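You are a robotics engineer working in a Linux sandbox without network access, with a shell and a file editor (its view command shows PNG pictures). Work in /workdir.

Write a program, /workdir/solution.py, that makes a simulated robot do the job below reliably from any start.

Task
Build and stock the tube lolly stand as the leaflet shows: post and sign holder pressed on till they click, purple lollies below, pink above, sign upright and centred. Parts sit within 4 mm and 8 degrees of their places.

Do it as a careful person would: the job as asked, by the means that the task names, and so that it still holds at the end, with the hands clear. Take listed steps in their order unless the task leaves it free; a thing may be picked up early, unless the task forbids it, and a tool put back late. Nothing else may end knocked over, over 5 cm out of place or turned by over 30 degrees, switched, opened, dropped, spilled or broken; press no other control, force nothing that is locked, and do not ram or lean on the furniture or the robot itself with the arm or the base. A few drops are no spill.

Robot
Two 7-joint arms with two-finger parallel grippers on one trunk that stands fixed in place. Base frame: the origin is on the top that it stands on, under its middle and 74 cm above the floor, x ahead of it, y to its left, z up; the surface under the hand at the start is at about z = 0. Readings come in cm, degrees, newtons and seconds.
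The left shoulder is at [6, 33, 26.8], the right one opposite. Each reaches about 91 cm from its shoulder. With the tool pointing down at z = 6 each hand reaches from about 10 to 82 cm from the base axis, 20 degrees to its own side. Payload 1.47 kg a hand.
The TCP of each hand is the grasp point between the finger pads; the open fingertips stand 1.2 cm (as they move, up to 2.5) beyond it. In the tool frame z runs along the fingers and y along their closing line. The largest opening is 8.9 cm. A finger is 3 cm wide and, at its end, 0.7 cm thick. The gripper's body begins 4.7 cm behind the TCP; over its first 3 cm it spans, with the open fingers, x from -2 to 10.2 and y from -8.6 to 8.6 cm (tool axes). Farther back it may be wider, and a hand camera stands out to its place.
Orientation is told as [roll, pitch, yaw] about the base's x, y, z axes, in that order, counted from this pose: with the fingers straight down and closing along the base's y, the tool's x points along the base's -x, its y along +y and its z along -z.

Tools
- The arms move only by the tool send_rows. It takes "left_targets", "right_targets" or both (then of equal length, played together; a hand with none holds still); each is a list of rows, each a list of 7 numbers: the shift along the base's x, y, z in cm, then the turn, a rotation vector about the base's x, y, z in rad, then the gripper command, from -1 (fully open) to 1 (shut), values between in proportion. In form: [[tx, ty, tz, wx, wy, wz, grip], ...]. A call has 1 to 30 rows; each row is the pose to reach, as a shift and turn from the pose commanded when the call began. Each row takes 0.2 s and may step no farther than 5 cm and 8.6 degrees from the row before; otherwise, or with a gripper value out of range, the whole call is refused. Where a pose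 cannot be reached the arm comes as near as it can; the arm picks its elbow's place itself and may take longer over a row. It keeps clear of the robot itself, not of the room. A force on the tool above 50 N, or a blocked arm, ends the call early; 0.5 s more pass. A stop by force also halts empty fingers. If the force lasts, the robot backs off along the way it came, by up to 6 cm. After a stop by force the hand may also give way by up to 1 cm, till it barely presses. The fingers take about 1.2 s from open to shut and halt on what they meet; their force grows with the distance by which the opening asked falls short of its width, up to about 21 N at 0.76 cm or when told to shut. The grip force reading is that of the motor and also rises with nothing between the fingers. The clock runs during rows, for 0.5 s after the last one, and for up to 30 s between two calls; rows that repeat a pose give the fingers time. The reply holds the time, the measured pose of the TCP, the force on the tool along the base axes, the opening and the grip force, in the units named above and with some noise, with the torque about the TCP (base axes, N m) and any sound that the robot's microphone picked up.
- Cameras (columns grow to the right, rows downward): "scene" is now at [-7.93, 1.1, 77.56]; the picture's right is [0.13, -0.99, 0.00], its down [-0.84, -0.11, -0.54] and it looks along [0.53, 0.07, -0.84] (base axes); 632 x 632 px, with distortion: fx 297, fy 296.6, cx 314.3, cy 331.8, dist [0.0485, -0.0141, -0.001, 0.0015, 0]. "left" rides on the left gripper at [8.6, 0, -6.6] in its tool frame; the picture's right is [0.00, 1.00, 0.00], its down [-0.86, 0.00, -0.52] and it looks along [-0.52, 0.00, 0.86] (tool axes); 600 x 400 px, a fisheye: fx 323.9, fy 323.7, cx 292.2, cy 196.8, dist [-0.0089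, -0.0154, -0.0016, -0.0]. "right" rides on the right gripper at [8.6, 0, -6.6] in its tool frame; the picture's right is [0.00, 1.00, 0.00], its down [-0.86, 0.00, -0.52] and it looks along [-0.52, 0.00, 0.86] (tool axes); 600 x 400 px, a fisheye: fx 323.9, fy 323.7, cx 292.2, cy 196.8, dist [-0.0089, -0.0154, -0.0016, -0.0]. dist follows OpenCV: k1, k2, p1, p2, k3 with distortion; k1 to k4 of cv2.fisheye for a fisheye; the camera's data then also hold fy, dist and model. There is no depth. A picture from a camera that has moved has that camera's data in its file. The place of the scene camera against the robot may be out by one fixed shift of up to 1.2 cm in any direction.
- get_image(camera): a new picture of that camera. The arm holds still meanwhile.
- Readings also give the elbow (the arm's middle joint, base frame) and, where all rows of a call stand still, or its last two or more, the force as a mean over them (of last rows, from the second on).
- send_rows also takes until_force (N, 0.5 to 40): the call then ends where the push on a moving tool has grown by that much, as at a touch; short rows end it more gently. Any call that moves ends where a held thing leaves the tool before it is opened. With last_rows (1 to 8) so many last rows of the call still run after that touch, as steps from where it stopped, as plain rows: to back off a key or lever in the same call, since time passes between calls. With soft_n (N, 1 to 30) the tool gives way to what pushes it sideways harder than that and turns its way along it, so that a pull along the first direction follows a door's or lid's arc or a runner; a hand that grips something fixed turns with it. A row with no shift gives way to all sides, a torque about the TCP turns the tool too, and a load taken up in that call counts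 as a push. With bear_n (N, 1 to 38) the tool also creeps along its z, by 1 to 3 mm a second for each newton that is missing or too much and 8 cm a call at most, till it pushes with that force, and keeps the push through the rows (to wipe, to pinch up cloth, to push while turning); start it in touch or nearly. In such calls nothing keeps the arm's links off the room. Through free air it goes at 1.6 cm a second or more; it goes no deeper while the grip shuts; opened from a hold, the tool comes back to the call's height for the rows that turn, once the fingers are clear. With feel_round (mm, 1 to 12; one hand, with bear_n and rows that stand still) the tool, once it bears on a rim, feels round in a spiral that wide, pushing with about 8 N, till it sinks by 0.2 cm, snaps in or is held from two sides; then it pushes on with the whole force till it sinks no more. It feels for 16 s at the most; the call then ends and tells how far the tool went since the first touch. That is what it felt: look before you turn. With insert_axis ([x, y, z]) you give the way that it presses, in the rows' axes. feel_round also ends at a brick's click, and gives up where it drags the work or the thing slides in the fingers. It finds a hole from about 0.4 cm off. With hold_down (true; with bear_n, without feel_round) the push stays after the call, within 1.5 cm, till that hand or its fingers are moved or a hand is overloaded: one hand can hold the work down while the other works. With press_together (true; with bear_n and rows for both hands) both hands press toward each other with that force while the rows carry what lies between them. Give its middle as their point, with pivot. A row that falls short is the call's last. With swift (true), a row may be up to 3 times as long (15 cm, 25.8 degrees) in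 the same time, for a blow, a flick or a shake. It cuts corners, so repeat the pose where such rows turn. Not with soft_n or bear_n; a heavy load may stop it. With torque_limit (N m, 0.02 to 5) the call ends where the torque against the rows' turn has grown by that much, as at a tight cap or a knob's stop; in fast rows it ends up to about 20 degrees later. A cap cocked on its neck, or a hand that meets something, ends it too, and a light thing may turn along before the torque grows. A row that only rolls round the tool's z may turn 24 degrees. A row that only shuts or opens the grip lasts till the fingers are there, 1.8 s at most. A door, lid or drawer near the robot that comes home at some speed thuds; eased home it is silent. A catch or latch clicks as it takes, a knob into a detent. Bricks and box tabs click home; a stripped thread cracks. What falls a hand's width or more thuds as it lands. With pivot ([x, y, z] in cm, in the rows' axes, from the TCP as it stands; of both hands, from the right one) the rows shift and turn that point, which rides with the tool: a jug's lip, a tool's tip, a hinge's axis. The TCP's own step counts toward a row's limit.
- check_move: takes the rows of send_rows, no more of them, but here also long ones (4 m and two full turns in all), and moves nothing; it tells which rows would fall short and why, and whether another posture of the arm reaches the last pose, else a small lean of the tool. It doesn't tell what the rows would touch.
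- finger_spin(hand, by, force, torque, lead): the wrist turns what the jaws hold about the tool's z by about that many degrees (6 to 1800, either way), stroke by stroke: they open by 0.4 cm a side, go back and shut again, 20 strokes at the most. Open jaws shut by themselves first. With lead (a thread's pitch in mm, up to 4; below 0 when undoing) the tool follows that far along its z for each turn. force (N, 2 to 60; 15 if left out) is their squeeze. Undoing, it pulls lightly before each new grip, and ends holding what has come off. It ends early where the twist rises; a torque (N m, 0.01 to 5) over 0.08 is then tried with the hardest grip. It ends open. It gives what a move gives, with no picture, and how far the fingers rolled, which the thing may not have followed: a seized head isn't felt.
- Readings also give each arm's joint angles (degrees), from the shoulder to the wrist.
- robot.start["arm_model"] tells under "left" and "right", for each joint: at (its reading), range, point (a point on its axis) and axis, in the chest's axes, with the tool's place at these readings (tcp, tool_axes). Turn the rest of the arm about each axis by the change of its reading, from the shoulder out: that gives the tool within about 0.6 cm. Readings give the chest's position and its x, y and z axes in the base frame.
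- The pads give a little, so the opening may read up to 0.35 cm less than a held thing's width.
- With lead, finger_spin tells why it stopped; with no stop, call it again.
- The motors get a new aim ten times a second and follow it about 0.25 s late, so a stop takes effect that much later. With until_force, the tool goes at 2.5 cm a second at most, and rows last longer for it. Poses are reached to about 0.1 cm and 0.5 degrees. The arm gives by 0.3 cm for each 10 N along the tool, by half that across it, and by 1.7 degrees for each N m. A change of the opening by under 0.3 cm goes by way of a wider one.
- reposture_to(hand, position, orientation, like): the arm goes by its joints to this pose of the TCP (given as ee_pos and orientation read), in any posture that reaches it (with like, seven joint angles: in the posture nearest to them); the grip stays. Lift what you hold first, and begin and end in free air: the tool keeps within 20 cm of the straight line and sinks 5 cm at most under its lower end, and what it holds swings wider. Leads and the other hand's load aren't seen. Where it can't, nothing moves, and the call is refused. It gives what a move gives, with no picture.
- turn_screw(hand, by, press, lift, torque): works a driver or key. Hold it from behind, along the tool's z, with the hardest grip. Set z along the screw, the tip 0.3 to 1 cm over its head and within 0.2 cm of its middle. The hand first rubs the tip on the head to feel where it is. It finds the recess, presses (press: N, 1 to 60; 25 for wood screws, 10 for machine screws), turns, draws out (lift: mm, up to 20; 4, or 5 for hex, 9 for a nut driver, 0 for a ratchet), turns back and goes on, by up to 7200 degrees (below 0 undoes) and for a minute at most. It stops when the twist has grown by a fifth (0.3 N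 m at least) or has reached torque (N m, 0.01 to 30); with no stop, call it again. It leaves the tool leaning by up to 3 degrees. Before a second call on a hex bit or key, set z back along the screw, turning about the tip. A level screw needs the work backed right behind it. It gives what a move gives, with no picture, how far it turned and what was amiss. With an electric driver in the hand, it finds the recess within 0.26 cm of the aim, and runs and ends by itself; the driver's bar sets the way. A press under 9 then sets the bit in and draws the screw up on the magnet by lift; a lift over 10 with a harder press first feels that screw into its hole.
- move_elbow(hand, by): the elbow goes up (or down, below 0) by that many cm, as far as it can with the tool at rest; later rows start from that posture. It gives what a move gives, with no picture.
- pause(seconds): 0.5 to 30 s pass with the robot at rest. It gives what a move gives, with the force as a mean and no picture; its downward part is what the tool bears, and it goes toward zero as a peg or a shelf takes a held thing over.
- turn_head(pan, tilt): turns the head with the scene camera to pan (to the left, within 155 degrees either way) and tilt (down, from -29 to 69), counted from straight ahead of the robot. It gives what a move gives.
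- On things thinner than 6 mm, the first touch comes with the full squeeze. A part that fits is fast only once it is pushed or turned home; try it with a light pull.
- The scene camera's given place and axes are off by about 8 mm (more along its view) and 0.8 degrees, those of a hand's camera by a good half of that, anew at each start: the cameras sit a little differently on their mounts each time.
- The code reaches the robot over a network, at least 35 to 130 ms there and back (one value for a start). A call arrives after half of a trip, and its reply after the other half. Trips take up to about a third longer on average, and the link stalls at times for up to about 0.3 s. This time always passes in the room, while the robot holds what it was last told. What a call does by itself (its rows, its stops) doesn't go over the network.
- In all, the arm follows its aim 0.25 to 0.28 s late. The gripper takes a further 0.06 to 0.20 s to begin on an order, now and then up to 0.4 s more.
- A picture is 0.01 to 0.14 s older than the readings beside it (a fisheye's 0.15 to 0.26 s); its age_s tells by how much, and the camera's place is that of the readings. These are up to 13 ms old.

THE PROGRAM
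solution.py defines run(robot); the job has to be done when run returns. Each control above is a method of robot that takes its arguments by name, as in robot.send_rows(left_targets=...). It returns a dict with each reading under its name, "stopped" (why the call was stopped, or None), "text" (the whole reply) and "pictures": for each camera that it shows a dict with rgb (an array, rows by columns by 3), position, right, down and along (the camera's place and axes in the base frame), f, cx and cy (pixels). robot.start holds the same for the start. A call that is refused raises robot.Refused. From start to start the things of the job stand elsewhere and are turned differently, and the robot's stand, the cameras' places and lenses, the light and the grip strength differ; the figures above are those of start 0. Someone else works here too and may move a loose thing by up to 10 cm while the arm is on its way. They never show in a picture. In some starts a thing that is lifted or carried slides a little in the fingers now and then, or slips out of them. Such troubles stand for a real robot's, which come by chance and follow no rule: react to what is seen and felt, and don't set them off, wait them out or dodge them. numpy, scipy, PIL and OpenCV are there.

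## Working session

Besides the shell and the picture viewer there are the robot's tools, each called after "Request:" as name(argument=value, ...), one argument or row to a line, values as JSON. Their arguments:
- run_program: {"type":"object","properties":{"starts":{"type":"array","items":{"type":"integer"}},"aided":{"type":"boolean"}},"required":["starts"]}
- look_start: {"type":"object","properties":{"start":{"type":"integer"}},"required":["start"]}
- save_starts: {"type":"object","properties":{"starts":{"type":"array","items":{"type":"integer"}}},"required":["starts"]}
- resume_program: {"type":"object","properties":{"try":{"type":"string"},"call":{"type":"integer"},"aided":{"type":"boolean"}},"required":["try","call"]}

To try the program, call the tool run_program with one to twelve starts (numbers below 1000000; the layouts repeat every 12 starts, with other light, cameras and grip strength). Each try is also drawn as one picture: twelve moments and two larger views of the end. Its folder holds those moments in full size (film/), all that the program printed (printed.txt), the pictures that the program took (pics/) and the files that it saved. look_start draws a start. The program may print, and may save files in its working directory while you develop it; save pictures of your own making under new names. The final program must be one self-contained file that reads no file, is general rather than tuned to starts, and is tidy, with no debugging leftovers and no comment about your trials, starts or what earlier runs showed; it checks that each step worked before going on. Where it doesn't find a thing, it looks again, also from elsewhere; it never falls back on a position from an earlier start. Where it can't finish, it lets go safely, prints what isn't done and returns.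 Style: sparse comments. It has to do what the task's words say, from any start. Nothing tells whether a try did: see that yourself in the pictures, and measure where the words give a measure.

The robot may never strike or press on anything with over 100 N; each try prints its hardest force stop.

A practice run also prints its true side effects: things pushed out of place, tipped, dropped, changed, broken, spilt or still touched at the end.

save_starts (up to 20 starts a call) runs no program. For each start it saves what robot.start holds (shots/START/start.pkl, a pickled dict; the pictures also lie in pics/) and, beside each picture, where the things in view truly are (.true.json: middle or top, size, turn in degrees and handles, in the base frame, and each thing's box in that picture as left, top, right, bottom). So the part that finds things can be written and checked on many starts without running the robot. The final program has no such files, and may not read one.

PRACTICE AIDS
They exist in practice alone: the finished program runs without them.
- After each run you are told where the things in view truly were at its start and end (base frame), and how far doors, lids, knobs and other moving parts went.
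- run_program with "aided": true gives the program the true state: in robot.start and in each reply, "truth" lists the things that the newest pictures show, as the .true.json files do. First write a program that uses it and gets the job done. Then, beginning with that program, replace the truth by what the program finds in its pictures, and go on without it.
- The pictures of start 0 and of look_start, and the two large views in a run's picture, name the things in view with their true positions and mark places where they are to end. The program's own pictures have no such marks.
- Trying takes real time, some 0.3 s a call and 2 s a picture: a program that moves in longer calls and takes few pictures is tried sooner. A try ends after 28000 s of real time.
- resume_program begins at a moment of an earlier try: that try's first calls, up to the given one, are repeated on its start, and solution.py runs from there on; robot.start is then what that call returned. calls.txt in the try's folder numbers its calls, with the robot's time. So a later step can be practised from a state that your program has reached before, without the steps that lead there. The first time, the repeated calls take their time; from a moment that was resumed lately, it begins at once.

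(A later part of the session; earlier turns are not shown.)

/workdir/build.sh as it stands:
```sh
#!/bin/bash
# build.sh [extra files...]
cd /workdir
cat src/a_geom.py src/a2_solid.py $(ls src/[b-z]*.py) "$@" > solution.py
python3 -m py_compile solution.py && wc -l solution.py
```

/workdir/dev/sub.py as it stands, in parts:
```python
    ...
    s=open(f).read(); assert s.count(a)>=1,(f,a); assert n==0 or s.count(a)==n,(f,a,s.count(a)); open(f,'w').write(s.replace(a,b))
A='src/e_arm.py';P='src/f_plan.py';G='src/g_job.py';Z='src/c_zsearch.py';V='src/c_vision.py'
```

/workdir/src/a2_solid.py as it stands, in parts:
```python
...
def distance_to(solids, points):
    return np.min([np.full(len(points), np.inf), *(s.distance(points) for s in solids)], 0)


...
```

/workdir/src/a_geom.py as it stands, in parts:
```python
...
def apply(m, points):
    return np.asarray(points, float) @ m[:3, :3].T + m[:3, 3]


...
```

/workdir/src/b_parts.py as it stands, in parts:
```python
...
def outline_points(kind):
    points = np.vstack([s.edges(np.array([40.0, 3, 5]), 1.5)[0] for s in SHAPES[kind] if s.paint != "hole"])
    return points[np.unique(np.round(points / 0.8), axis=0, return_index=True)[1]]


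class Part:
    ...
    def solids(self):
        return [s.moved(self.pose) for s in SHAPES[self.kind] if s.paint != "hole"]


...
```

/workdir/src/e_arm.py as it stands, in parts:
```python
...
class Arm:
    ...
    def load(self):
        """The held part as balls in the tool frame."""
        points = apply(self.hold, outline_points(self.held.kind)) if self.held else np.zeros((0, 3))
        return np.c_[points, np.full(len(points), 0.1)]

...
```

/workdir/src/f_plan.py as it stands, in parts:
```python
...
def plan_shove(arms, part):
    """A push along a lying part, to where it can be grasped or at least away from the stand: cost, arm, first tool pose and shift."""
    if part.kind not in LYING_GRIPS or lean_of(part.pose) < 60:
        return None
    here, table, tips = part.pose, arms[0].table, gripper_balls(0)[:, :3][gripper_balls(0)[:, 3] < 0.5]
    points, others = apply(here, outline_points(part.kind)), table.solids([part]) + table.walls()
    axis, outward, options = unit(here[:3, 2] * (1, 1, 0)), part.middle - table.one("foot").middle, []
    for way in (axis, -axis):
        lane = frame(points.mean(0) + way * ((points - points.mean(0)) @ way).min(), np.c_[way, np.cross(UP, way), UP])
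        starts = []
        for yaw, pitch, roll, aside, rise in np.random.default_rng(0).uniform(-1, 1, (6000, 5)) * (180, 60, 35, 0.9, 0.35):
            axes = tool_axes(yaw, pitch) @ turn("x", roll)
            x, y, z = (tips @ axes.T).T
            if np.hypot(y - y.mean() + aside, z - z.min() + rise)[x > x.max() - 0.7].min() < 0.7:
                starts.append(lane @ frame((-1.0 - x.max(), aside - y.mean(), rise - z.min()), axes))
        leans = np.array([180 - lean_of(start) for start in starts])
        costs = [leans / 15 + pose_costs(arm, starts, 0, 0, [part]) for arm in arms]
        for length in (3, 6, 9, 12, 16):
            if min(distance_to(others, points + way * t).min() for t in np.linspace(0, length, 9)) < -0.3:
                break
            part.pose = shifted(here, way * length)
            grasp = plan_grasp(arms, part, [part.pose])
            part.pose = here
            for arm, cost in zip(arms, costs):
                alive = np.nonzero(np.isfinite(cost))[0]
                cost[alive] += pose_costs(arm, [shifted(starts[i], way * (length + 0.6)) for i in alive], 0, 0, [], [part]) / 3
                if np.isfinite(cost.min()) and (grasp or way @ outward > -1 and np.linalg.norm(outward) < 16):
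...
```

```bash
cd /workdir; python3 - <<'E'
p='src/f_plan.py';s=open(p).read()
def rep(a,b):
    global s
    assert s.count(a)==1,a
    s=s.replace(a,b)
rep('''    for way in (axis, -axis):
        lane =''','''    radial = outline_points(part.kind) * (1, 1, 0)
    core = points - 0.4 * radial / np.linalg.norm(radial, axis=1, keepdims=True).clip(0.4) @ here[:3, :3].T
    for way in (axis, -axis):
        lane =''')
rep('''            if min(distance_to(others, points + way * t).min() for t in np.linspace(0, length, 9)) < -0.3:''',
'''            if distance_to(others, np.vstack([core + way * t for t in np.arange(0.4, length, 0.4)])).min() < 0.1:''')
open(p,'w').write(s)
E
cat > /tmp/lanes.py <<'E'
exec(open('/workdir/dev/lib.py').read())
for f in sorted(glob.glob('/workdir/runs/*/marks.pkl')):
    marks=pickle.load(open(f,'rb'))
    for a,b in zip(marks,marks[1:]):
        if b[1]!='shove' or len(a[2])!=len(b[2]): continue
        for i,(x,y) in enumerate(zip(a[2],b[2])):
            d=(y[1]-x[1])[:3,3];L=np.linalg.norm(d)
            if L>1 and x[0]==y[0]:
                here=x[1];kind=x[0];others=[s for j,z in enumerate(a[2]) if j!=i and not z[3] for s in Part(z[0],z[1]).solids()]
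                points=apply(here,outline_points(kind));radial=outline_points(kind)*(1,1,0)
                core=points-0.4*radial/np.linalg.norm(radial,axis=1,keepdims=True).clip(0.4)@here[:3,:3].T
                print(f.split('/')[-2],b[0],kind,here[:3,3],'len %.1f'%L,'gap %.2f'%distance_to(others,np.vstack([core+d/L*t for t in np.arange(0.4,L,0.4)])).min())
E
python3 /tmp/lanes.py
```

```text
041_start92 199 purple [51.21 27.29  1.25] len 9.0 gap 10.11
044_start107 212 post [29.68  3.13  4.94] len 9.1 gap 0.23
044_start107 283 post [19.92 -1.81  1.2 ] len 3.0 gap -0.03
054_start142 114 purple [50.59  2.67  1.07] len 6.0 gap 0.93
054_start142 171 purple [50.83  8.83  1.22] len 9.0 gap 1.11
055_start142 108 purple [50.61  2.63  1.07] len 16.1 gap 0.94
065_start173 485 pink [47.26  2.42  1.07] len 9.0 gap 0.10
065_start174 671 pink [  3.59 -25.2    1.07] len 6.0 gap 8.86
065_start174 680 pink [  9.56 -25.74   1.07] len 9.0 gap -0.19
065_start174 791 pink [  8.94 -26.48   1.06] len 6.4 gap 9.62
065_start177 289 purple [40.18  2.9   5.37] len 40.4 gap 2.44
065_start177 329 purple [40.39  2.97  5.34] len 40.3 gap 2.41
065_start177 370 purple [40.29  2.94  5.31] len 40.2 gap 2.38
065_start177 410 purple [40.4   2.93  5.3 ] len 40.4 gap 2.36
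065_start177 451 purple [40.32  3.03  5.36] len 40.2 gap 2.42
065_start177 493 purple [40.27  3.03  5.36] len 40.2 gap 2.42
065_start177 533 purple [40.2   3.03  5.28] len 40.3 gap 2.35
065_start177 573 purple [40.24  2.87  5.26] len 40.4 gap 2.33
065_start177 613 purple [40.23  2.82  5.26] len 40.5 gap 2.32
065_start177 653 purple [40.18  2.85  5.41] len 40.3 gap 2.47
065_start177 693 purple [40.13  2.91  5.36] len 40.3 gap 2.42
065_start177 733 purple [40.24  3.05  5.39] len 40.3 gap 2.46
065_start177 774 purple [40.23  2.97  5.32] len 40.3 gap 2.38
065_start179 226 post [34.45 -1.63  1.26] len 3.0 gap -0.00
065_start179 235 post [31.5  -2.16  1.26] len 3.0 gap -0.14
065_start179 246 post [34.45 -1.63  1.26] len 3.0 gap -0.00
065_start179 258 post [31.47 -2.16  1.26] len 3.0 gap -0.12
065_start179 268 post [34.39 -1.64  1.26] len 3.1 gap -0.06
065_start179 277 post [31.32 -2.19  1.26] len 3.0 gap 0.01
065_start179 289 post [34.23 -1.67  1.26] len 3.1 gap -0.12
065_start179 298 post [31.13 -2.22  1.26] len 5.9 gap -0.14
067_start179 107 post [ 34.39 -14.27   1.25] len 6.1 gap 0.72
067_start179 173 post [ 31.33 -19.1    1.33] len 9.0 gap -0.20
067_start179 210 post [ 24.34 -25.07   1.54] len 2.6 gap 0.68
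068_start179 42 post [34.45 -1.63  1.26] len 3.0 gap -0.00
068_start179 53 post [31.5  -2.16  1.26] len 3.0 gap 0.10
```

```bash
cd /workdir; sed -i 's/for t in np.arange(0.4, length, 0.4)\])).min() < 0.1:/for t in np.arange(0.3, length, 0.3)])).min() < 0.03:/' src/f_plan.py; ./build.sh; cp solution.py keep/v4.py; rm -rf keep/src_v4; cp -r src keep/src_v4; diff keep/v3.py keep/v4.py; awk 'length>140' solution.py | wc -l; python3 -m pyflakes solution.py 2>&1 | head
```

```text
2022 solution.py
1411a1412,1413
>     radial = outline_points(part.kind) * (1, 1, 0)
>     core = points - 0.4 * radial / np.linalg.norm(radial, axis=1, keepdims=True).clip(0.4) @ here[:3, :3].T
1423c1425
<             if min(distance_to(others, points + way * t).min() for t in np.linspace(0, length, 9)) < -0.3:
---
>             if distance_to(others, np.vstack([core + way * t for t in np.arange(0.3, length, 0.3)])).min() < 0.03:
1494c1496
<         self.calibrated, self.centred, self.misses = False, False, 0
---
>         self.calibrated, self.centred, self.misses, self.put_aside = False, False, 0, None
1700c1702,1703
<                 if any(self.shove(part) for part in ([grasp.part] * (self.misses % 5 == 4) if grasp else loose)):
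---
>                 stuck = [grasp.part] * (self.misses % 5 == 4 and grasp.part is not self.put_aside) if grasp else loose
>                 if any(self.shove(part) for part in stuck):
1711c1714
<         if not self.place(arm, self.spare_seats(arm.held)):
---
>         if not self.put_down(arm):
1718,1720c1721,1723
<         for direct in (True, False):
<             for part in parts:
<                 if goals := [s.pose for s in (seats if direct else self.spare_seats(part))]:
---
>         for choices in zip(*(itertools.chain([seats], self.spare_seats(part)) for part in parts)):
>             for part, choice in zip(parts, choices):
>                 if goals := [s.pose for s in choice]:
1767c1770
<         """Where a part can be put down to be taken anew: where it came from, or standing or lying in the clear."""
---
>         """Ever less handy choices of places to take a part anew from: where it came from, or standing or lying in the clear."""
1785c1788,1796
<         return [s for s in seats if goals and any(better_grasps(self.arms, Part(kind, s.pose), goals, self.nearby(kind), 7))] or seats
---
>         for limit in (7, 16):
>             handy = [s for s in seats if goals and any(better_grasps(self.arms, Part(kind, s.pose), goals, self.nearby(kind), limit))]
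>             seats = [s for s in seats if s not in handy]
>             yield handy
>         yield seats
> 
>     def put_down(self, arm):
>         self.put_aside = arm.held
>         return any(self.place(arm, seats) for seats in self.spare_seats(arm.held))
1801a1813
>         near, far = (refit(views, part.kind, grasp.source, others, 0.5, reaches) for reaches in ((5, 3, 2), (16, 8, 4, 2)))
1803,1806c1815,1816
<             fit = best_spin(views, part.kind, grasp.source, others)
<         else:
<             near, far = (refit(views, part.kind, grasp.source, others, 0.5, reaches) for reaches in ((5, 3, 2), (16, 8, 4, 2)))
<             fit = far if far.support > 1.1 * near.support else near
---
>             far = best_spin(views, part.kind, grasp.source, others)
>         fit = far if far.support > 1.1 * near.support or part.kind == "post" and lean_of(part.pose) < 30 else near
1999c2009
<                 if arm.held and not self.place(arm, self.spare_seats(arm.held)):
---
>                 if arm.held and not self.put_down(arm):
0
python3.13: No module named pyflakes
```

Request:
run_program(
  starts=[193,194,195,196,197,198,199,200,201,202,203,204],
)

```text
start 193: the program ran to its end; ended at 933 s after 441 calls; force stops 0; side effects: none; picture: runs/069_start193/film.png
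truly, at the start (base frame, cm): weighted stand foot middle [35.8, 6.4, 1.9], turned -90.0 degrees; upper tier middle [34.1, 23.3, 1.2], turned -98.0 degrees; stand sign middle [29.3, -8.8, 5.1], turned -123.0 degrees; purple tube lolly middle [19.4, 18.9, 4.0], turned 9.0 degrees; purple tube lolly middle [38.9, 50.4, 4.0], turned 110.0 degrees; purple tube lolly middle [13.8, 43.5, 4.0], turned 22.0 degrees; purple tube lolly middle [6.8, 12.1, 4.0], turned 19.0 degrees; pink tube lolly middle [48.2, -19.1, 4.0], turned -57.0 degrees; pink tube lolly middle [35.5, -33.9, 4.4], turned 132.0 degrees; pink tube lolly middle [29.3, -22.8, 4.4], turned -167.0 degrees; pink tube lolly middle [26.5, -16.5, 4.0], turned -11.0 degrees; stand post middle [20.3, 10.2, 8.2], turned -83.0 degrees; sign holder middle [23.6, -4.0, 0.8], turned 176.0 degrees; sign rest middle [29.3, -8.8, 1.0], turned -123.0 degrees; leaflet middle [57.8, 14.1, 13.3], turned -91.0 degrees; strawberry lolly tray middle [33.6, -29.0, 1.1], turned -102.0 degrees
truly, at the end (base frame, cm): weighted stand foot middle [35.8, 6.4, 1.9], turned -90.0 degrees; upper tier middle [35.8, 6.4, 13.8], turned 89.0 degrees; stand sign middle [35.8, 6.5, 25.8], turned -90.0 degrees; purple tube lolly middle [35.8, -0.1, 5.8], turned -6.0 degrees; purple tube lolly middle [35.9, 13.0, 5.8], turned 20.0 degrees; purple tube lolly middle [42.3, 6.4, 5.8], turned -98.0 degrees; purple tube lolly middle [29.2, 6.5, 5.8], turned 18.0 degrees; pink tube lolly middle [32.9, 3.6, 17.0], turned -40.0 degrees; pink tube lolly middle [38.6, 3.5, 17.0], turned 101.0 degrees; pink tube lolly middle [32.9, 9.4, 17.0], turned 12.0 degrees; pink tube lolly middle [38.7, 9.3, 17.0], turned 109.0 degrees; stand post middle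 [35.8, 6.4, 9.4], turned -90.0 degrees; sign holder middle [35.8, 6.4, 19.0], turned -90.0 degrees; strawberry lolly tray middle [33.6, -29.0, 1.1], turned -102.0 degrees; leaflet middle [57.8, 14.1, 13.3], turned -91.0 degrees; grape lolly tray middle [33.0, 39.0, 1.1], turned -90.0 degrees
The stand is built and stocked.

start 194: the program ran to its end; ended at 1293 s after 580 calls; force stops 0; side effects: none; picture: runs/069_start194/film.png
truly, at the start (base frame, cm): weighted stand foot middle [35.1, 10.8, 1.9], turned -93.0 degrees; upper tier middle [24.6, 28.4, 1.2], turned -79.0 degrees; stand sign middle [22.2, -6.0, 5.1], turned -91.0 degrees; purple tube lolly middle [39.0, 24.0, 4.0], turned -86.0 degrees; purple tube lolly middle [12.8, 24.4, 4.0], turned -122.0 degrees; purple tube lolly middle [52.7, 31.3, 4.0], turned 41.0 degrees; purple tube lolly middle [44.7, 54.0, 4.0], turned 117.0 degrees; pink tube lolly middle [14.5, 0.4, 4.0], turned -29.0 degrees; pink tube lolly middle [15.5, -13.9, 4.0], turned 21.0 degrees; pink tube lolly middle [39.2, -9.5, 4.0], turned -131.0 degrees; pink tube lolly middle [23.5, -16.8, 4.0], turned -7.0 degrees; stand post middle [18.5, 15.8, 8.2], turned -94.0 degrees; sign holder middle [31.0, -3.1, 3.9], turned 98.0 degrees; leaflet middle [56.4, 4.4, 13.3], turned -90.0 degrees; strawberry lolly tray middle [36.6, -17.4, 1.1], turned -104.0 degrees; grape lolly tray middle [33.0, 44.0, 1.1], turned -90.0 degrees
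truly, at the end (base frame, cm): weighted stand foot middle [35.1, 10.8, 1.9], turned -93.0 degrees; upper tier middle [35.1, 10.8, 13.8], turned 87.0 degrees; stand sign middle [35.0, 10.8, 25.8], turned -93.0 degrees; purple tube lolly middle [35.5, 17.4, 5.8], turned -89.0 degrees; purple tube lolly middle [41.7, 10.5, 5.8], turned 145.0 degrees; purple tube lolly middle [34.8, 4.2, 5.8], turned -67.0 degrees; purple tube lolly middle [28.6, 11.1, 5.8], turned -21.0 degrees; pink tube lolly middle [32.4, 13.8, 17.0], turned -78.0 degrees; pink tube lolly middle [37.9, 7.7, 17.0], turned -12.0 degrees; pink tube lolly middle [32.1, 8.1, 17.0], turned -134.0 degrees; pink tube lolly middle [38.2, 13.5, 17.0], turned 92.0 degrees; stand post middle [35.1, 10.8, 9.4], turned -93.0 degrees; sign holder middle [35.1, 10.8, 19.0], turned 87.0 degrees; grape lolly tray middle [33.0, 44.0, 1.1], turned -90.0 degrees; strawberry lolly tray middle [36.6, -17.4, 1.1], turned -104.0 degrees
Setback: the purple slipped out of the fingers.
The stand is built and stocked.

start 195: the program ran to its end; ended at 785 s after 411 calls; force stops 0; side effects: none; picture: runs/069_start195/film.png
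truly, at the start (base frame, cm): weighted stand foot middle [36.8, 5.2, 1.9], turned -97.0 degrees; upper tier middle [17.4, 23.2, 1.2], turned 96.0 degrees; stand sign middle [16.3, -14.7, 5.1], turned -63.0 degrees; purple tube lolly middle [54.4, 40.1, 4.0], turned -158.0 degrees; purple tube lolly middle [15.2, 13.3, 4.0], turned 74.0 degrees; purple tube lolly middle [31.8, 32.3, 4.4], turned -62.0 degrees; purple tube lolly middle [33.8, 19.6, 4.0], turned 64.0 degrees; pink tube lolly middle [50.0, -23.4, 4.0], turned 96.0 degrees; pink tube lolly middle [45.5, -28.9, 4.0], turned -65.0 degrees; pink tube lolly middle [37.4, -10.2, 4.0], turned 164.0 degrees; pink tube lolly middle [33.7, -16.1, 4.0], turned -132.0 degrees; stand post middle [21.8, 6.5, 8.2], turned -91.0 degrees; sign holder middle [14.3, -4.8, 3.9], turned 36.0 degrees; grape lolly tray middle [37.3, 30.8, 1.1], turned -89.0 degrees; leaflet middle [59.2, 3.6, 13.3], turned -94.0 degrees; parts block middle [21.8, 3.0, 1.3], turned -91.0 degrees
truly, at the end (base frame, cm): weighted stand foot middle [36.8, 5.2, 1.9], turned -97.0 degrees; upper tier middle [36.9, 5.2, 13.8], turned 83.0 degrees; stand sign middle [36.9, 5.2, 25.8], turned -97.0 degrees; purple tube lolly middle [36.1, -1.3, 5.8], turned 75.0 degrees; purple tube lolly middle [30.3, 6.0, 5.8], turned 22.0 degrees; purple tube lolly middle [43.5, 4.4, 5.8], turned -99.0 degrees; purple tube lolly middle [37.7, 11.7, 5.8], turned 117.0 degrees; pink tube lolly middle [40.1, 7.8, 17.0], turned -150.0 degrees; pink tube lolly middle [39.4, 2.0, 17.0], turned -134.0 degrees; pink tube lolly middle [34.4, 8.5, 17.0], turned 158.0 degrees; pink tube lolly middle [33.7, 2.7, 17.0], turned -153.0 degrees; stand post middle [36.8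, 5.2, 9.4], turned -97.0 degrees; sign holder middle [36.9, 5.2, 19.0], turned 83.0 degrees; grape lolly tray middle [37.3, 30.8, 1.1], turned -89.0 degrees; strawberry lolly tray middle [33.0, -30.0, 1.1], turned -90.0 degrees
The stand is built and stocked.

start 196: the program ran to its end; ended at 828 s after 449 calls; force stops 0; side effects: none; picture: runs/069_start196/film.png
truly, at the start (base frame, cm): weighted stand foot middle [34.1, 5.9, 1.9], turned -92.0 degrees; upper tier middle [17.0, 18.2, 1.2], turned 78.0 degrees; stand sign middle [24.7, -12.5, 5.1], turned -104.0 degrees; purple tube lolly middle [30.1, 20.1, 4.0], turned -30.0 degrees; purple tube lolly middle [42.7, 18.6, 4.0], turned 75.0 degrees; purple tube lolly middle [22.9, 31.2, 4.0], turned 60.0 degrees; purple tube lolly middle [46.5, 34.2, 4.4], turned 64.0 degrees; pink tube lolly middle [37.9, -9.8, 4.0], turned 22.0 degrees; pink tube lolly middle [17.8, -15.4, 4.0], turned -168.0 degrees; pink tube lolly middle [6.3, -22.3, 4.0], turned -104.0 degrees; pink tube lolly middle [39.5, -16.0, 4.0], turned -118.0 degrees; stand post middle [17.0, 4.8, 8.2], turned -99.0 degrees; sign holder middle [47.1, -14.0, 3.9], turned -41.0 degrees; leaflet middle [61.6, -7.7, 13.3], turned -90.0 degrees; strawberry lolly tray middle [33.0, -30.0, 1.1], turned -90.0 degrees; sign rest middle [24.7, -12.5, 1.0], turned -104.0 degrees
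truly, at the end (base frame, cm): weighted stand foot middle [34.1, 5.9, 1.9], turned -92.0 degrees; upper tier middle [34.1, 5.9, 13.8], turned 88.0 degrees; stand sign middle [34.2, 6.1, 25.8], turned -92.0 degrees; purple tube lolly middle [34.3, 12.5, 5.8], turned -32.0 degrees; purple tube lolly middle [34.0, -0.6, 5.8], turned 44.0 degrees; purple tube lolly middle [40.7, 5.8, 5.8], turned 29.0 degrees; purple tube lolly middle [27.5, 6.1, 5.8], turned 17.0 degrees; pink tube lolly middle [36.9, 2.9, 17.0], turned -58.0 degrees; pink tube lolly middle [31.3, 8.9, 17.0], turned 176.0 degrees; pink tube lolly middle [37.1, 8.8, 17.0], turned -177.0 degrees; pink tube lolly middle [31.1, 3.1, 17.0], turned 164.0 degrees; stand post middle [34.1, 5.9, 9.4], turned -91.0 degrees; sign holder middle [34.1, 6.0, 19.0], turned -91.0 degrees; grape lolly tray middle [41.8, 32.3, 1.1], turned -84.0 degrees; strawberry lolly tray middle [33.0, -30.0, 1.1], turned -90.0 degrees
The stand is built and stocked.

start 197: the program ran to its end; ended at 822 s after 423 calls; force stops 0; side effects: none; picture: runs/069_start197/film.png
truly, at the start (base frame, cm): weighted stand foot middle [37.4, 5.3, 1.9], turned -82.0 degrees; upper tier middle [25.0, 24.3, 1.2], turned -92.0 degrees; stand sign middle [21.2, -15.0, 5.1], turned -91.0 degrees; purple tube lolly middle [46.1, 28.6, 4.0], turned 133.0 degrees; purple tube lolly middle [8.8, 19.1, 4.0], turned -125.0 degrees; purple tube lolly middle [42.2, 22.3, 4.0], turned -62.0 degrees; purple tube lolly middle [34.3, 21.3, 4.0], turned 108.0 degrees; pink tube lolly middle [40.1, -9.1, 4.0], turned -176.0 degrees; pink tube lolly middle [34.5, -7.7, 4.0], turned 3.0 degrees; pink tube lolly middle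 [23.3, -3.9, 4.0], turned 44.0 degrees; pink tube lolly middle [25.2, -35.9, 4.0], turned -159.0 degrees; stand post middle [17.8, 10.2, 8.2], turned -77.0 degrees; sign holder middle [10.4, -5.2, 3.9], turned -163.0 degrees; leaflet middle [59.7, 9.2, 13.3], turned -91.0 degrees; strawberry lolly tray middle [33.0, -25.0, 1.1], turned -90.0 degrees; grape lolly tray middle [33.0, 39.0, 1.1], turned -90.0 degrees
truly, at the end (base frame, cm): weighted stand foot middle [37.4, 5.3, 1.9], turned -82.0 degrees; upper tier middle [37.5, 5.3, 13.8], turned -83.0 degrees; stand sign middle [37.6, 5.3, 25.8], turned -82.0 degrees; purple tube lolly middle [44.0, 6.2, 5.8], turned 51.0 degrees; purple tube lolly middle [38.4, -1.2, 5.8], turned -87.0 degrees; purple tube lolly middle [31.0, 4.4, 5.8], turned -159.0 degrees; purple tube lolly middle [36.6, 11.8, 5.8], turned 86.0 degrees; pink tube lolly middle [40.7, 2.8, 17.0], turned 12.0 degrees; pink tube lolly middle [40.0, 8.6, 17.0], turned 176.0 degrees; pink tube lolly middle [34.9, 2.1, 17.0], turned -9.0 degrees; pink tube lolly middle [34.2, 7.9, 17.0], turned 14.0 degrees; stand post middle [37.4, 5.3, 9.4], turned -82.0 degrees; sign holder middle [37.5, 5.3, 19.0], turned 98.0 degrees; grape lolly tray middle [33.0, 39.0, 1.1], turned -90.0 degrees; strawberry lolly tray middle [33.0, -25.0, 1.1], turned -90.0 degrees; leaflet middle [59.7, 9.2, 13.3], turned -91.0 degrees
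The stand is built and stocked.

start 198: the program ran to its end; ended at 1114 s after 559 calls; force stops 0; side effects: none; picture: runs/069_start198/film.png
truly, at the start (base frame, cm): weighted stand foot middle [35.7, 1.4, 1.9], turned 94.0 degrees; upper tier middle [35.9, 19.0, 1.2], turned -86.0 degrees; stand sign middle [19.9, -8.0, 5.1], turned -85.0 degrees; purple tube lolly middle [25.0, 27.0, 4.0], turned 69.0 degrees; purple tube lolly middle [13.2, 25.9, 4.0], turned -121.0 degrees; purple tube lolly middle [45.0, 31.3, 4.0], turned 2.0 degrees; purple tube lolly middle [20.5, 42.7, 4.0], turned 96.0 degrees; pink tube lolly middle [22.9, -19.1, 4.0], turned -123.0 degrees; pink tube lolly middle [44.1, -14.5, 4.0], turned -27.0 degrees; pink tube lolly middle [49.3, -31.6, 4.0], turned 40.0 degrees; pink tube lolly middle [10.8, -2.9, 4.0], turned -123.0 degrees; stand post middle [18.9, 9.7, 8.2], turned -71.0 degrees; sign holder middle [23.2, 17.9, 3.9], turned -82.0 degrees; leaflet middle [58.5, 3.2, 13.3], turned -92.0 degrees; grape lolly tray middle [33.0, 39.0, 1.1], turned -90.0 degrees; parts block middle [20.0, 6.4, 1.3], turned -71.0 degrees
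truly, at the end (base frame, cm): weighted stand foot middle [35.7, 1.4, 1.9], turned 94.0 degrees; upper tier middle [35.7, 1.5, 13.8], turned -86.0 degrees; stand sign middle [35.8, 1.6, 25.8], turned -86.0 degrees; purple tube lolly middle [36.1, -5.2, 5.8], turned -4.0 degrees; purple tube lolly middle [42.3, 1.8, 5.8], turned 123.0 degrees; purple tube lolly middle [35.3, 8.0, 5.8], turned -39.0 degrees; purple tube lolly middle [29.2, 1.0, 5.8], turned 10.0 degrees; pink tube lolly middle [38.5, 4.6, 17.0], turned -69.0 degrees; pink tube lolly middle [38.9, -1.2, 17.0], turned -115.0 degrees; pink tube lolly middle [33.1, -1.6, 17.0], turned 76.0 degrees; pink tube lolly middle [32.6, 4.2, 17.0], turned 54.0 degrees; stand post middle [35.7, 1.4, 9.4], turned -86.0 degrees; sign holder middle [35.7, 1.4, 19.0], turned -86.0 degrees; grape lolly tray middle [33.0, 39.0, 1.1], turned -90.0 degrees; strawberry lolly tray middle [33.0, -25.0, 1.1], turned -90.0 degrees
Setback: the purple slipped out of the fingers.
Setback: the tier slipped out of the fingers.
The stand is built and stocked.

start 199: the program ran to its end; ended at 732 s after 404 calls; force stops 0; side effects: none; picture: runs/069_start199/film.png
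truly, at the start (base frame, cm): weighted stand foot middle [39.5, 4.4, 1.9], turned -3.0 degrees; upper tier middle [38.0, 22.4, 1.2], turned 177.0 degrees; stand sign middle [13.3, 2.7, 5.1], turned -98.0 degrees; purple tube lolly middle [39.2, 38.0, 4.4], turned 35.0 degrees; purple tube lolly middle [51.6, 37.8, 4.0], turned 59.0 degrees; purple tube lolly middle [9.9, 25.6, 4.0], turned -162.0 degrees; purple tube lolly middle [32.0, 54.0, 4.0], turned -80.0 degrees; pink tube lolly middle [20.8, -11.9, 4.0], turned 109.0 degrees; pink tube lolly middle [27.2, 1.0, 4.0], turned 80.0 degrees; pink tube lolly middle [14.9, -13.5, 4.0], turned -56.0 degrees; pink tube lolly middle [27.4, -12.5, 4.0], turned -94.0 degrees; stand post middle [16.8, 20.1, 8.2], turned -60.0 degrees; sign holder middle [24.3, 8.5, 1.7], turned -58.0 degrees; grape lolly tray middle [35.8, 39.4, 1.1], turned -91.0 degrees; gumball refill box middle [57.0, 79.0, 5.0], turned -98.0 degrees; leaflet middle [61.0, 4.2, 13.3], turned -90.0 degrees
truly, at the end (base frame, cm): weighted stand foot middle [39.5, 4.4, 1.9], turned -3.0 degrees; upper tier middle [39.5, 4.4, 13.8], turned 177.0 degrees; stand sign middle [39.5, 4.4, 25.8], turned -3.0 degrees; purple tube lolly middle [32.9, 4.7, 5.8], turned 62.0 degrees; purple tube lolly middle [39.2, -2.1, 5.8], turned -38.0 degrees; purple tube lolly middle [46.1, 4.0, 5.8], turned 151.0 degrees; purple tube lolly middle [39.8, 11.1, 5.8], turned -142.0 degrees; pink tube lolly middle [42.5, 7.2, 17.0], turned 151.0 degrees; pink tube lolly middle [36.5, 1.6, 17.0], turned 93.0 degrees; pink tube lolly middle [36.7, 7.4, 17.0], turned -44.0 degrees; pink tube lolly middle [42.3, 1.4, 17.0], turned -159.0 degrees; stand post middle [39.5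, 4.4, 9.4], turned -3.0 degrees; sign holder middle [39.5, 4.4, 19.0], turned -3.0 degrees; grape lolly tray middle [35.8, 39.4, 1.1], turned -91.0 degrees; strawberry lolly tray middle [33.0, -25.0, 1.1], turned -90.0 degrees
The stand is built and stocked.

start 200: the program ran to its end; ended at 831 s after 409 calls; force stops 0; side effects: none; picture: runs/069_start200/film.png
truly, at the start (base frame, cm): weighted stand foot middle [39.3, -5.7, 1.9], turned -86.0 degrees; upper tier middle [13.4, 19.2, 1.2], turned -12.0 degrees; stand sign middle [11.6, -14.1, 5.1], turned -86.0 degrees; purple tube lolly middle [42.3, 7.1, 4.0], turned 139.0 degrees; purple tube lolly middle [51.9, 38.3, 4.0], turned 41.0 degrees; purple tube lolly middle [44.1, 14.4, 4.0], turned 100.0 degrees; purple tube lolly middle [37.1, 7.5, 4.0], turned -16.0 degrees; pink tube lolly middle [24.9, -11.7, 4.0], turned -74.0 degrees; pink tube lolly middle [32.8, -22.7, 4.0], turned -56.0 degrees; pink tube lolly middle [37.1, -51.0, 4.0], turned -114.0 degrees; pink tube lolly middle [21.8, -38.3, 4.0], turned -151.0 degrees; stand post middle [20.1, 6.1, 8.2], turned -129.0 degrees; sign holder middle [22.5, -17.7, 3.9], turned -73.0 degrees; strawberry lolly tray middle [33.0, -35.0, 1.1], turned -90.0 degrees; leaflet middle [61.4, -8.1, 13.3], turned -91.0 degrees; parts block middle [17.9, 3.3, 1.3], turned -129.0 degrees
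truly, at the end (base frame, cm): weighted stand foot middle [39.3, -5.7, 1.9], turned -86.0 degrees; upper tier middle [39.3, -5.7, 13.8], turned 94.0 degrees; stand sign middle [39.2, -5.6, 25.8], turned -87.0 degrees; purple tube lolly middle [39.7, -12.2, 5.8], turned 128.0 degrees; purple tube lolly middle [32.7, -6.2, 5.8], turned -61.0 degrees; purple tube lolly middle [38.9, 0.9, 5.8], turned 88.0 degrees; purple tube lolly middle [45.9, -5.3, 5.8], turned -28.0 degrees; pink tube lolly middle [42.4, -8.4, 17.0], turned -177.0 degrees; pink tube lolly middle [36.6, -8.7, 17.0], turned -36.0 degrees; pink tube lolly middle [36.2, -3.0, 17.0], turned -125.0 degrees; pink tube lolly middle [42.1, -2.5, 17.0], turned -102.0 degrees; stand post middle [39.3, -5.7, 9.4], turned -87.0 degrees; sign holder middle [39.3, -5.7, 19.0], turned -86.0 degrees; strawberry lolly tray middle [33.0, -35.0, 1.1], turned -90.0 degrees; grape lolly tray middle [33.0, 29.0, 1.1], turned -90.0 degrees; leaflet middle [61.4, -8.1, 13.3], turned -91.0 degrees
The stand is built and stocked.

start 201: the program ran to its end; ended at 867 s after 432 calls; force stops 0; side effects: none; picture: runs/069_start201/film.png
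truly, at the start (base frame, cm): weighted stand foot middle [33.6, 3.1, 1.9], turned -90.0 degrees; upper tier middle [15.6, 17.6, 1.2], turned -59.0 degrees; stand sign middle [16.0, -13.9, 5.1], turned -76.0 degrees; purple tube lolly middle [28.2, 44.9, 4.0], turned 146.0 degrees; purple tube lolly middle [16.4, 36.4, 4.0], turned -135.0 degrees; purple tube lolly middle [27.0, 22.1, 4.0], turned -43.0 degrees; pink tube lolly middle [20.1, -4.1, 4.0], turned -31.0 degrees; pink tube lolly middle [24.1, -17.3, 4.0], turned 42.0 degrees; pink tube lolly middle [4.7, -15.8, 4.0], turned -3.0 degrees; pink tube lolly middle [29.2, -33.9, 4.4], turned 150.0 degrees; stand post middle [13.0, 4.2, 8.2], turned -90.0 degrees; sign holder middle [29.4, -15.7, 3.9], turned 163.0 degrees; leaflet middle [55.6, -1.6, 13.3], turned -89.0 degrees; grape lolly tray middle [28.0, 34.0, 1.1], turned -90.0 degrees; sign rest middle [16.0, -13.9, 1.0], turned -76.0 degrees; parts block middle [13.0, 0.7, 1.3], turned -90.0 degrees
truly, at the end (base frame, cm): weighted stand foot middle [33.6, 3.1, 1.9], turned -90.0 degrees; upper tier middle [33.6, 3.1, 13.8], turned -90.0 degrees; stand sign middle [33.6, 3.1, 25.8], turned -90.0 degrees; purple tube lolly middle [33.7, 9.6, 5.8], turned 26.0 degrees; purple tube lolly middle [40.3, 3.0, 5.8], turned 135.0 degrees; purple tube lolly middle [33.6, -3.5, 5.8], turned 69.0 degrees; purple tube lolly middle [27.1, 3.0, 5.8], turned -73.0 degrees; pink tube lolly middle [36.5, 0.1, 17.0], turned -152.0 degrees; pink tube lolly middle [30.7, 6.0, 17.0], turned 162.0 degrees; pink tube lolly middle [36.5, 5.9, 17.0], turned 11.0 degrees; pink tube lolly middle [30.7, 0.2, 17.0], turned 180.0 degrees; stand post middle [33.6, 3.1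, 9.4], turned -90.0 degrees; sign holder middle [33.6, 3.1, 19.0], turned -90.0 degrees; strawberry lolly tray middle [34.5, -34.0, 1.1], turned -120.0 degrees; grape lolly tray middle [28.0, 34.0, 1.1], turned -90.0 degrees
The stand is built and stocked.

start 202: the program ran to its end; ended at 812 s after 409 calls; force stops 0; side effects: none; picture: runs/069_start202/film.png
truly, at the start (base frame, cm): weighted stand foot middle [40.5, 1.0, 1.9], turned 0.0 degrees; upper tier middle [36.4, 20.7, 1.2], turned -93.0 degrees; stand sign middle [21.9, -12.3, 5.1], turned -84.0 degrees; purple tube lolly middle [20.3, 27.3, 4.0], turned 2.0 degrees; purple tube lolly middle [25.9, 23.5, 4.0], turned -78.0 degrees; purple tube lolly middle [45.8, 37.4, 4.0], turned 176.0 degrees; purple tube lolly middle [22.8, 49.9, 4.0], turned 73.0 degrees; pink tube lolly middle [31.1, -17.6, 4.0], turned 175.0 degrees; pink tube lolly middle [44.0, -13.2, 4.0], turned 102.0 degrees; pink tube lolly middle [27.7, -6.3, 4.0], turned -20.0 degrees; pink tube lolly middle [44.5, -31.1, 4.0], turned -41.0 degrees; stand post middle [22.6, 9.7, 8.2], turned -109.0 degrees; sign holder middle [13.7, 18.4, 3.9], turned -149.0 degrees; leaflet middle [61.4, 5.7, 13.3], turned -90.0 degrees; grape lolly tray middle [33.0, 39.0, 1.1], turned -90.0 degrees; parts block middle [21.5, 6.4, 1.3], turned -109.0 degrees
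truly, at the end (base frame, cm): weighted stand foot middle [40.5, 1.0, 1.9], turned 0.0 degrees; upper tier middle [40.5, 1.0, 13.8], turned -180.0 degrees; stand sign middle [40.5, 1.0, 25.8], turned 0.0 degrees; purple tube lolly middle [40.6, -5.6, 5.8], turned -28.0 degrees; purple tube lolly middle [47.1, 1.0, 5.8], turned -123.0 degrees; purple tube lolly middle [34.0, 1.0, 5.8], turned 131.0 degrees; purple tube lolly middle [40.5, 7.6, 5.8], turned -2.0 degrees; pink tube lolly middle [43.4, 4.0, 17.0], turned -155.0 degrees; pink tube lolly middle [43.5, -1.9, 17.0], turned 73.0 degrees; pink tube lolly middle [37.6, 3.8, 17.0], turned 100.0 degrees; pink tube lolly middle [37.7, -1.9, 17.0], turned 19.0 degrees; stand post middle [40.5, 1.0, 9.4], turned 0.0 degrees; sign holder middle [40.5, 1.0, 19.0], turned 180.0 degrees; grape lolly tray middle [33.0, 39.0, 1.1], turned -90.0 degrees; strawberry lolly tray middle [33.9, -25.5, 1.1], turned -86.0 degrees
The stand is built and stocked.

start 203: the program ran to its end; ended at 773 s after 421 calls; force stops 0; side effects: none; picture: runs/069_start203/film.png
truly, at the start (base frame, cm): weighted stand foot middle [35.3, 7.7, 1.9], turned -81.0 degrees; upper tier middle [14.6, 21.5, 1.2], turned 3.0 degrees; stand sign middle [23.2, -9.7, 5.1], turned -93.0 degrees; purple tube lolly middle [21.5, 40.1, 4.0], turned -33.0 degrees; purple tube lolly middle [34.6, 49.5, 4.0], turned -44.0 degrees; purple tube lolly middle [44.2, 20.9, 4.0], turned -128.0 degrees; purple tube lolly middle [33.1, 27.9, 4.0], turned -94.0 degrees; pink tube lolly middle [41.4, -16.3, 4.0], turned 129.0 degrees; pink tube lolly middle [41.4, -31.5, 4.4], turned -46.0 degrees; pink tube lolly middle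 [14.6, -19.5, 4.0], turned -55.0 degrees; pink tube lolly middle [29.7, -10.7, 4.0], turned 81.0 degrees; stand post middle [16.2, 9.1, 8.2], turned -84.0 degrees; sign holder middle [13.2, -10.4, 3.9], turned 172.0 degrees; leaflet middle [59.7, -1.0, 13.3], turned -94.0 degrees; grape lolly tray middle [33.0, 39.0, 1.1], turned -90.0 degrees; strawberry lolly tray middle [36.4, -27.9, 1.1], turned -98.0 degrees
truly, at the end (base frame, cm): weighted stand foot middle [35.3, 7.7, 1.9], turned -81.0 degrees; upper tier middle [35.3, 7.7, 13.8], turned -82.0 degrees; stand sign middle [35.4, 7.6, 25.8], turned -81.0 degrees; purple tube lolly middle [36.4, 1.1, 5.8], turned -99.0 degrees; purple tube lolly middle [41.8, 8.7, 5.8], turned -170.0 degrees; purple tube lolly middle [28.9, 6.7, 5.8], turned -135.0 degrees; purple tube lolly middle [34.4, 14.2, 5.8], turned -131.0 degrees; pink tube lolly middle [38.7, 5.3, 17.0], turned 77.0 degrees; pink tube lolly middle [32.0, 10.2, 17.0], turned -67.0 degrees; pink tube lolly middle [37.8, 11.0, 17.0], turned -16.0 degrees; pink tube lolly middle [32.9, 4.4, 17.0], turned 120.0 degrees; stand post middle [35.3, 7.7, 9.4], turned -81.0 degrees; sign holder middle [35.4, 7.7, 19.0], turned 100.0 degrees; strawberry lolly tray middle [36.4, -27.9, 1.1], turned -98.0 degrees; grape lolly tray middle [33.0, 39.0, 1.1], turned -90.0 degrees
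The stand is built and stocked.

start 204: the program ran to its end; ended at 735 s after 413 calls; force stops 0; side effects: none; picture: runs/069_start204/film.png
truly, at the start (base frame, cm): weighted stand foot middle [36.8, -4.1, 1.9], turned 82.0 degrees; upper tier middle [35.0, 17.2, 1.2], turned 46.0 degrees; stand sign middle [20.5, -8.8, 5.1], turned -68.0 degrees; purple tube lolly middle [30.7, 51.3, 4.0], turned -66.0 degrees; purple tube lolly middle [48.6, 39.6, 4.0], turned -71.0 degrees; purple tube lolly middle [22.3, 19.3, 4.0], turned 115.0 degrees; purple tube lolly middle [46.8, 28.1, 4.0], turned 18.0 degrees; pink tube lolly middle [31.0, -16.5, 4.0], turned 3.0 degrees; pink tube lolly middle [20.2, -16.9, 4.0], turned 93.0 degrees; pink tube lolly middle [37.7, -36.1, 4.0], turned -101.0 degrees; stand post middle [19.4, 11.4, 8.2], turned -108.0 degrees; leaflet middle [59.6, 10.8, 13.3], turned -90.0 degrees; grape lolly tray middle [33.0, 39.0, 1.1], turned -90.0 degrees; strawberry lolly tray middle [33.0, -25.0, 1.1], turned -90.0 degrees; sign rest middle [20.5, -8.8, 1.0], turned -68.0 degrees; parts block middle [18.4, 8.1, 1.3], turned -108.0 degrees
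truly, at the end (base frame, cm): weighted stand foot middle [36.8, -4.1, 1.9], turned 82.0 degrees; upper tier middle [36.8, -4.2, 13.8], turned -98.0 degrees; stand sign middle [36.9, -4.1, 25.8], turned -98.0 degrees; purple tube lolly middle [30.3, -3.3, 5.8], turned -148.0 degrees; purple tube lolly middle [37.8, 2.4, 5.8], turned -124.0 degrees; purple tube lolly middle [35.9, -10.7, 5.8], turned 47.0 degrees; purple tube lolly middle [43.4, -5.1, 5.8], turned 41.0 degrees; pink tube lolly middle [34.3, -0.8, 17.0], turned 72.0 degrees; pink tube lolly middle [40.1, -1.6, 17.0], turned 10.0 degrees; pink tube lolly middle [39.3, -7.5, 17.0], turned -5.0 degrees; pink tube lolly middle [33.5, -6.6, 17.0], turned -79.0 degrees; stand post middle [36.8, -4.1, 9.4], turned -98.0 degrees; sign holder middle [36.8, -4.2, 19.0], turned -98.0 degrees; grape lolly tray middle [33.0, 39.0, 1.1], turned -90.0 degrees; strawberry lolly tray middle [33.0, -25.0, 1.1], turned -90.0 degrees; leaflet middle [59.6, 10.8, 13.3], turned -90.0 degrees
The stand is built and stocked.
```

```bash
cd /workdir; cmp solution.py keep/v4.py && cmp solution.py runs/069_start193/solution.py && echo "solution.py is the program just run"; grep -nE "open\(|pickle|truth|^import|^from" solution.py; python3 - <<'E'
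import numpy as np, glob
from PIL import Image, ImageDraw
# foot xy, foot turn, tier turn, [tier, sign, post, holder], purples, pinks
D={193:((35.8,6.4),-90,[(35.8,6.4),(35.8,6.5),(35.8,6.4),(35.8,6.4)],[(35.8,-.1),(35.9,13),(42.3,6.4),(29.2,6.5)],[(32.9,3.6),(38.6,3.5),(32.9,9.4),(38.7,9.3)]),
194:((35.1,10.8),-93,[(35.1,10.8),(35,10.8)],[(35.5,17.4),(41.7,10.5),(34.8,4.2),(28.6,11.1)],[(32.4,13.8),(37.9,7.7),(32.1,8.1),(38.2,13.5)]),
195:((36.8,5.2),-97,[(36.9,5.2)],[(36.1,-1.3),(30.3,6),(43.5,4.4),(37.7,11.7)],[(40.1,7.8),(39.4,2),(34.4,8.5),(33.7,2.7)]),
196:((34.1,5.9),-92,[(34.2,6.1),(34.1,6)],[(34.3,12.5),(34,-.6),(40.7,5.8),(27.5,6.1)],[(36.9,2.9),(31.3,8.9),(37.1,8.8),(31.1,3.1)]),
197:((37.4,5.3),-82,[(37.6,5.3)],[(44,6.2),(38.4,-1.2),(31,4.4),(36.6,11.8)],[(40.7,2.8),(40,8.6),(34.9,2.1),(34.2,7.9)]),
198:((35.7,1.4),94,[(35.8,1.6)],[(36.1,-5.2),(42.3,1.8),(35.3,8),(29.2,1)],[(38.5,4.6),(38.9,-1.2),(33.1,-1.6),(32.6,4.2)]),
199:((39.5,4.4),-3,[(39.5,4.4)],[(32.9,4.7),(39.2,-2.1),(46.1,4),(39.8,11.1)],[(42.5,7.2),(36.5,1.6),(36.7,7.4),(42.3,1.4)]),
200:((39.3,-5.7),-86,[(39.2,-5.6)],[(39.7,-12.2),(32.7,-6.2),(38.9,.9),(45.9,-5.3)],[(42.4,-8.4),(36.6,-8.7),(36.2,-3),(42.1,-2.5)]),
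201:((33.6,3.1),-90,[(33.6,3.1)],[(33.7,9.6),(40.3,3),(33.6,-3.5),(27.1,3)],[(36.5,.1),(30.7,6),(36.5,5.9),(30.7,.2)]),
202:((40.5,1),0,[(40.5,1)],[(40.6,-5.6),(47.1,1),(34,1),(40.5,7.6)],[(43.4,4),(43.5,-1.9),(37.6,3.8),(37.7,-1.9)]),
203:((35.3,7.7),-81,[(35.4,7.6)],[(36.4,1.1),(41.8,8.7),(28.9,6.7),(34.4,14.2)],[(38.7,5.3),(32,10.2),(37.8,11),(32.9,4.4)]),
204:((36.8,-4.1),82,[(36.9,-4.1),(36.8,-4.2)],[(30.3,-3.3),(37.8,2.4),(35.9,-10.7),(43.4,-5.1)],[(34.3,-.8),(40.1,-1.6),(39.3,-7.5),(33.5,-6.6)])}
for s,(f,t,mid,pu,pi) in D.items():
    f=complex(*f);c=lambda r,a:[f+r*np.exp(1j*np.radians(t+a+90*k)) for k in range(4)]
    e=[max(abs(complex(*p)-f) for p in mid)]+[max(min(abs(complex(*p)-q) for q in c(r,a)) for p in P) for P,r,a in((pu,6.6,0),(pi,4.1,45))]
    print(s,'worst mm: axis parts %.1f purple %.1f pink %.1f'%tuple(10*x for x in e))
W=Image.new('RGB',(4*400,3*330))
for i,s in enumerate(D):
    im=Image.open(sorted(glob.glob(f'runs/069_start{s}/film/*'))[11]).convert('RGB');w,h=im.size
    t=im.crop((int(w*.22),int(h*.12),int(w*.82),int(h*.615))).resize((400,330),Image.LANCZOS);ImageDraw.Draw(t).text((4,4),str(s))
    W.paste(t,(i%4*400,i//4*330))
W.save('/tmp/ends3.png')
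E
for s in $(seq 193 204); do echo -n "$s snaps: "; grep -ci "snap\|click" runs/069_start$s/calls.txt; done | tr '\n' ' '
```

```text
solution.py is the program just run
2:import functools
3:import itertools
4:import re
5:import time
7:import cv2
8:import numpy as np
9:from scipy.spatial.distance import cdist
10:from scipy.spatial.transform import Rotation
193 worst mm: axis parts 1.0 purple 1.0 pink 1.0
194 worst mm: axis parts 1.0 purple 1.0 pink 0.8
195 worst mm: axis parts 1.0 purple 1.5 pink 1.4
196 worst mm: axis parts 2.2 purple 1.6 pink 1.0
197 worst mm: axis parts 2.0 purple 1.4 pink 1.5
198 worst mm: axis parts 2.2 purple 1.0 pink 1.5
199 worst mm: axis parts 0.0 purple 1.2 pink 0.7
200 worst mm: axis parts 1.4 purple 1.0 pink 1.5
201 worst mm: axis parts 0.0 purple 1.4 pink 1.0
202 worst mm: axis parts 0.0 purple 1.0 pink 1.0
203 worst mm: axis parts 1.4 purple 1.3 pink 0.9
204 worst mm: axis parts 1.0 purple 1.2 pink 1.3
193 snaps: 0 194 snaps: 0 195 snaps: 0 196 snaps: 0 197 snaps: 0 198 snaps: 0 199 snaps: 0 200 snaps: 0 201 snaps: 0 202 snaps: 0 203 snaps: 0 204 snaps: 0 
```

View /tmp/ends3.png

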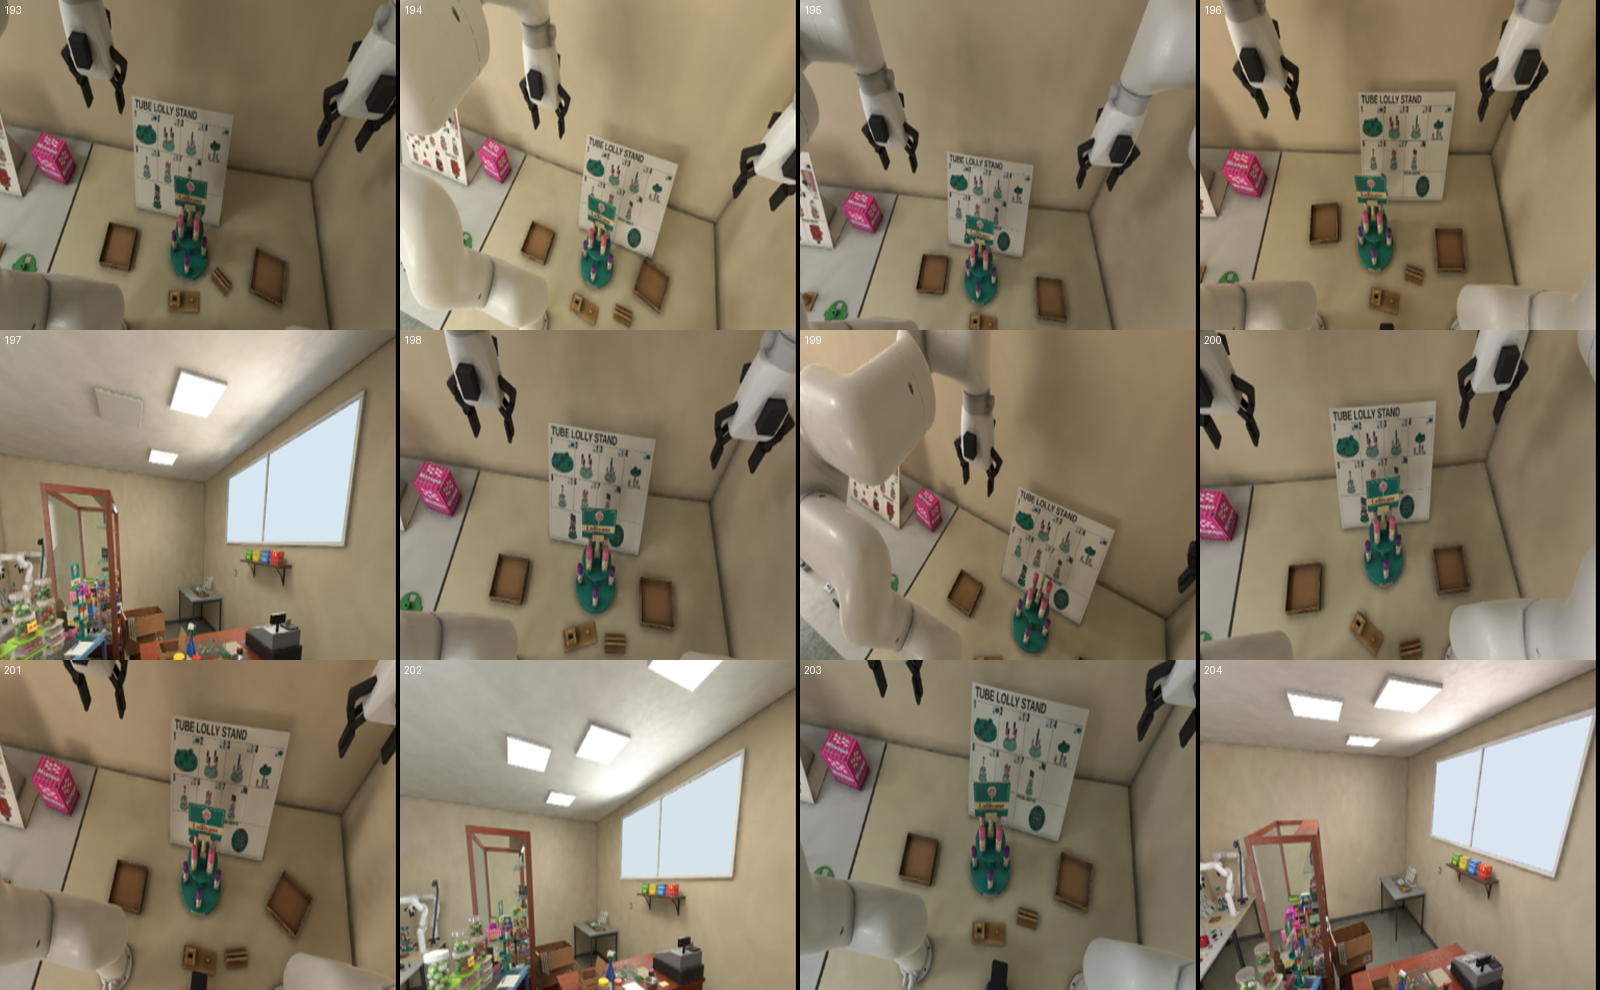

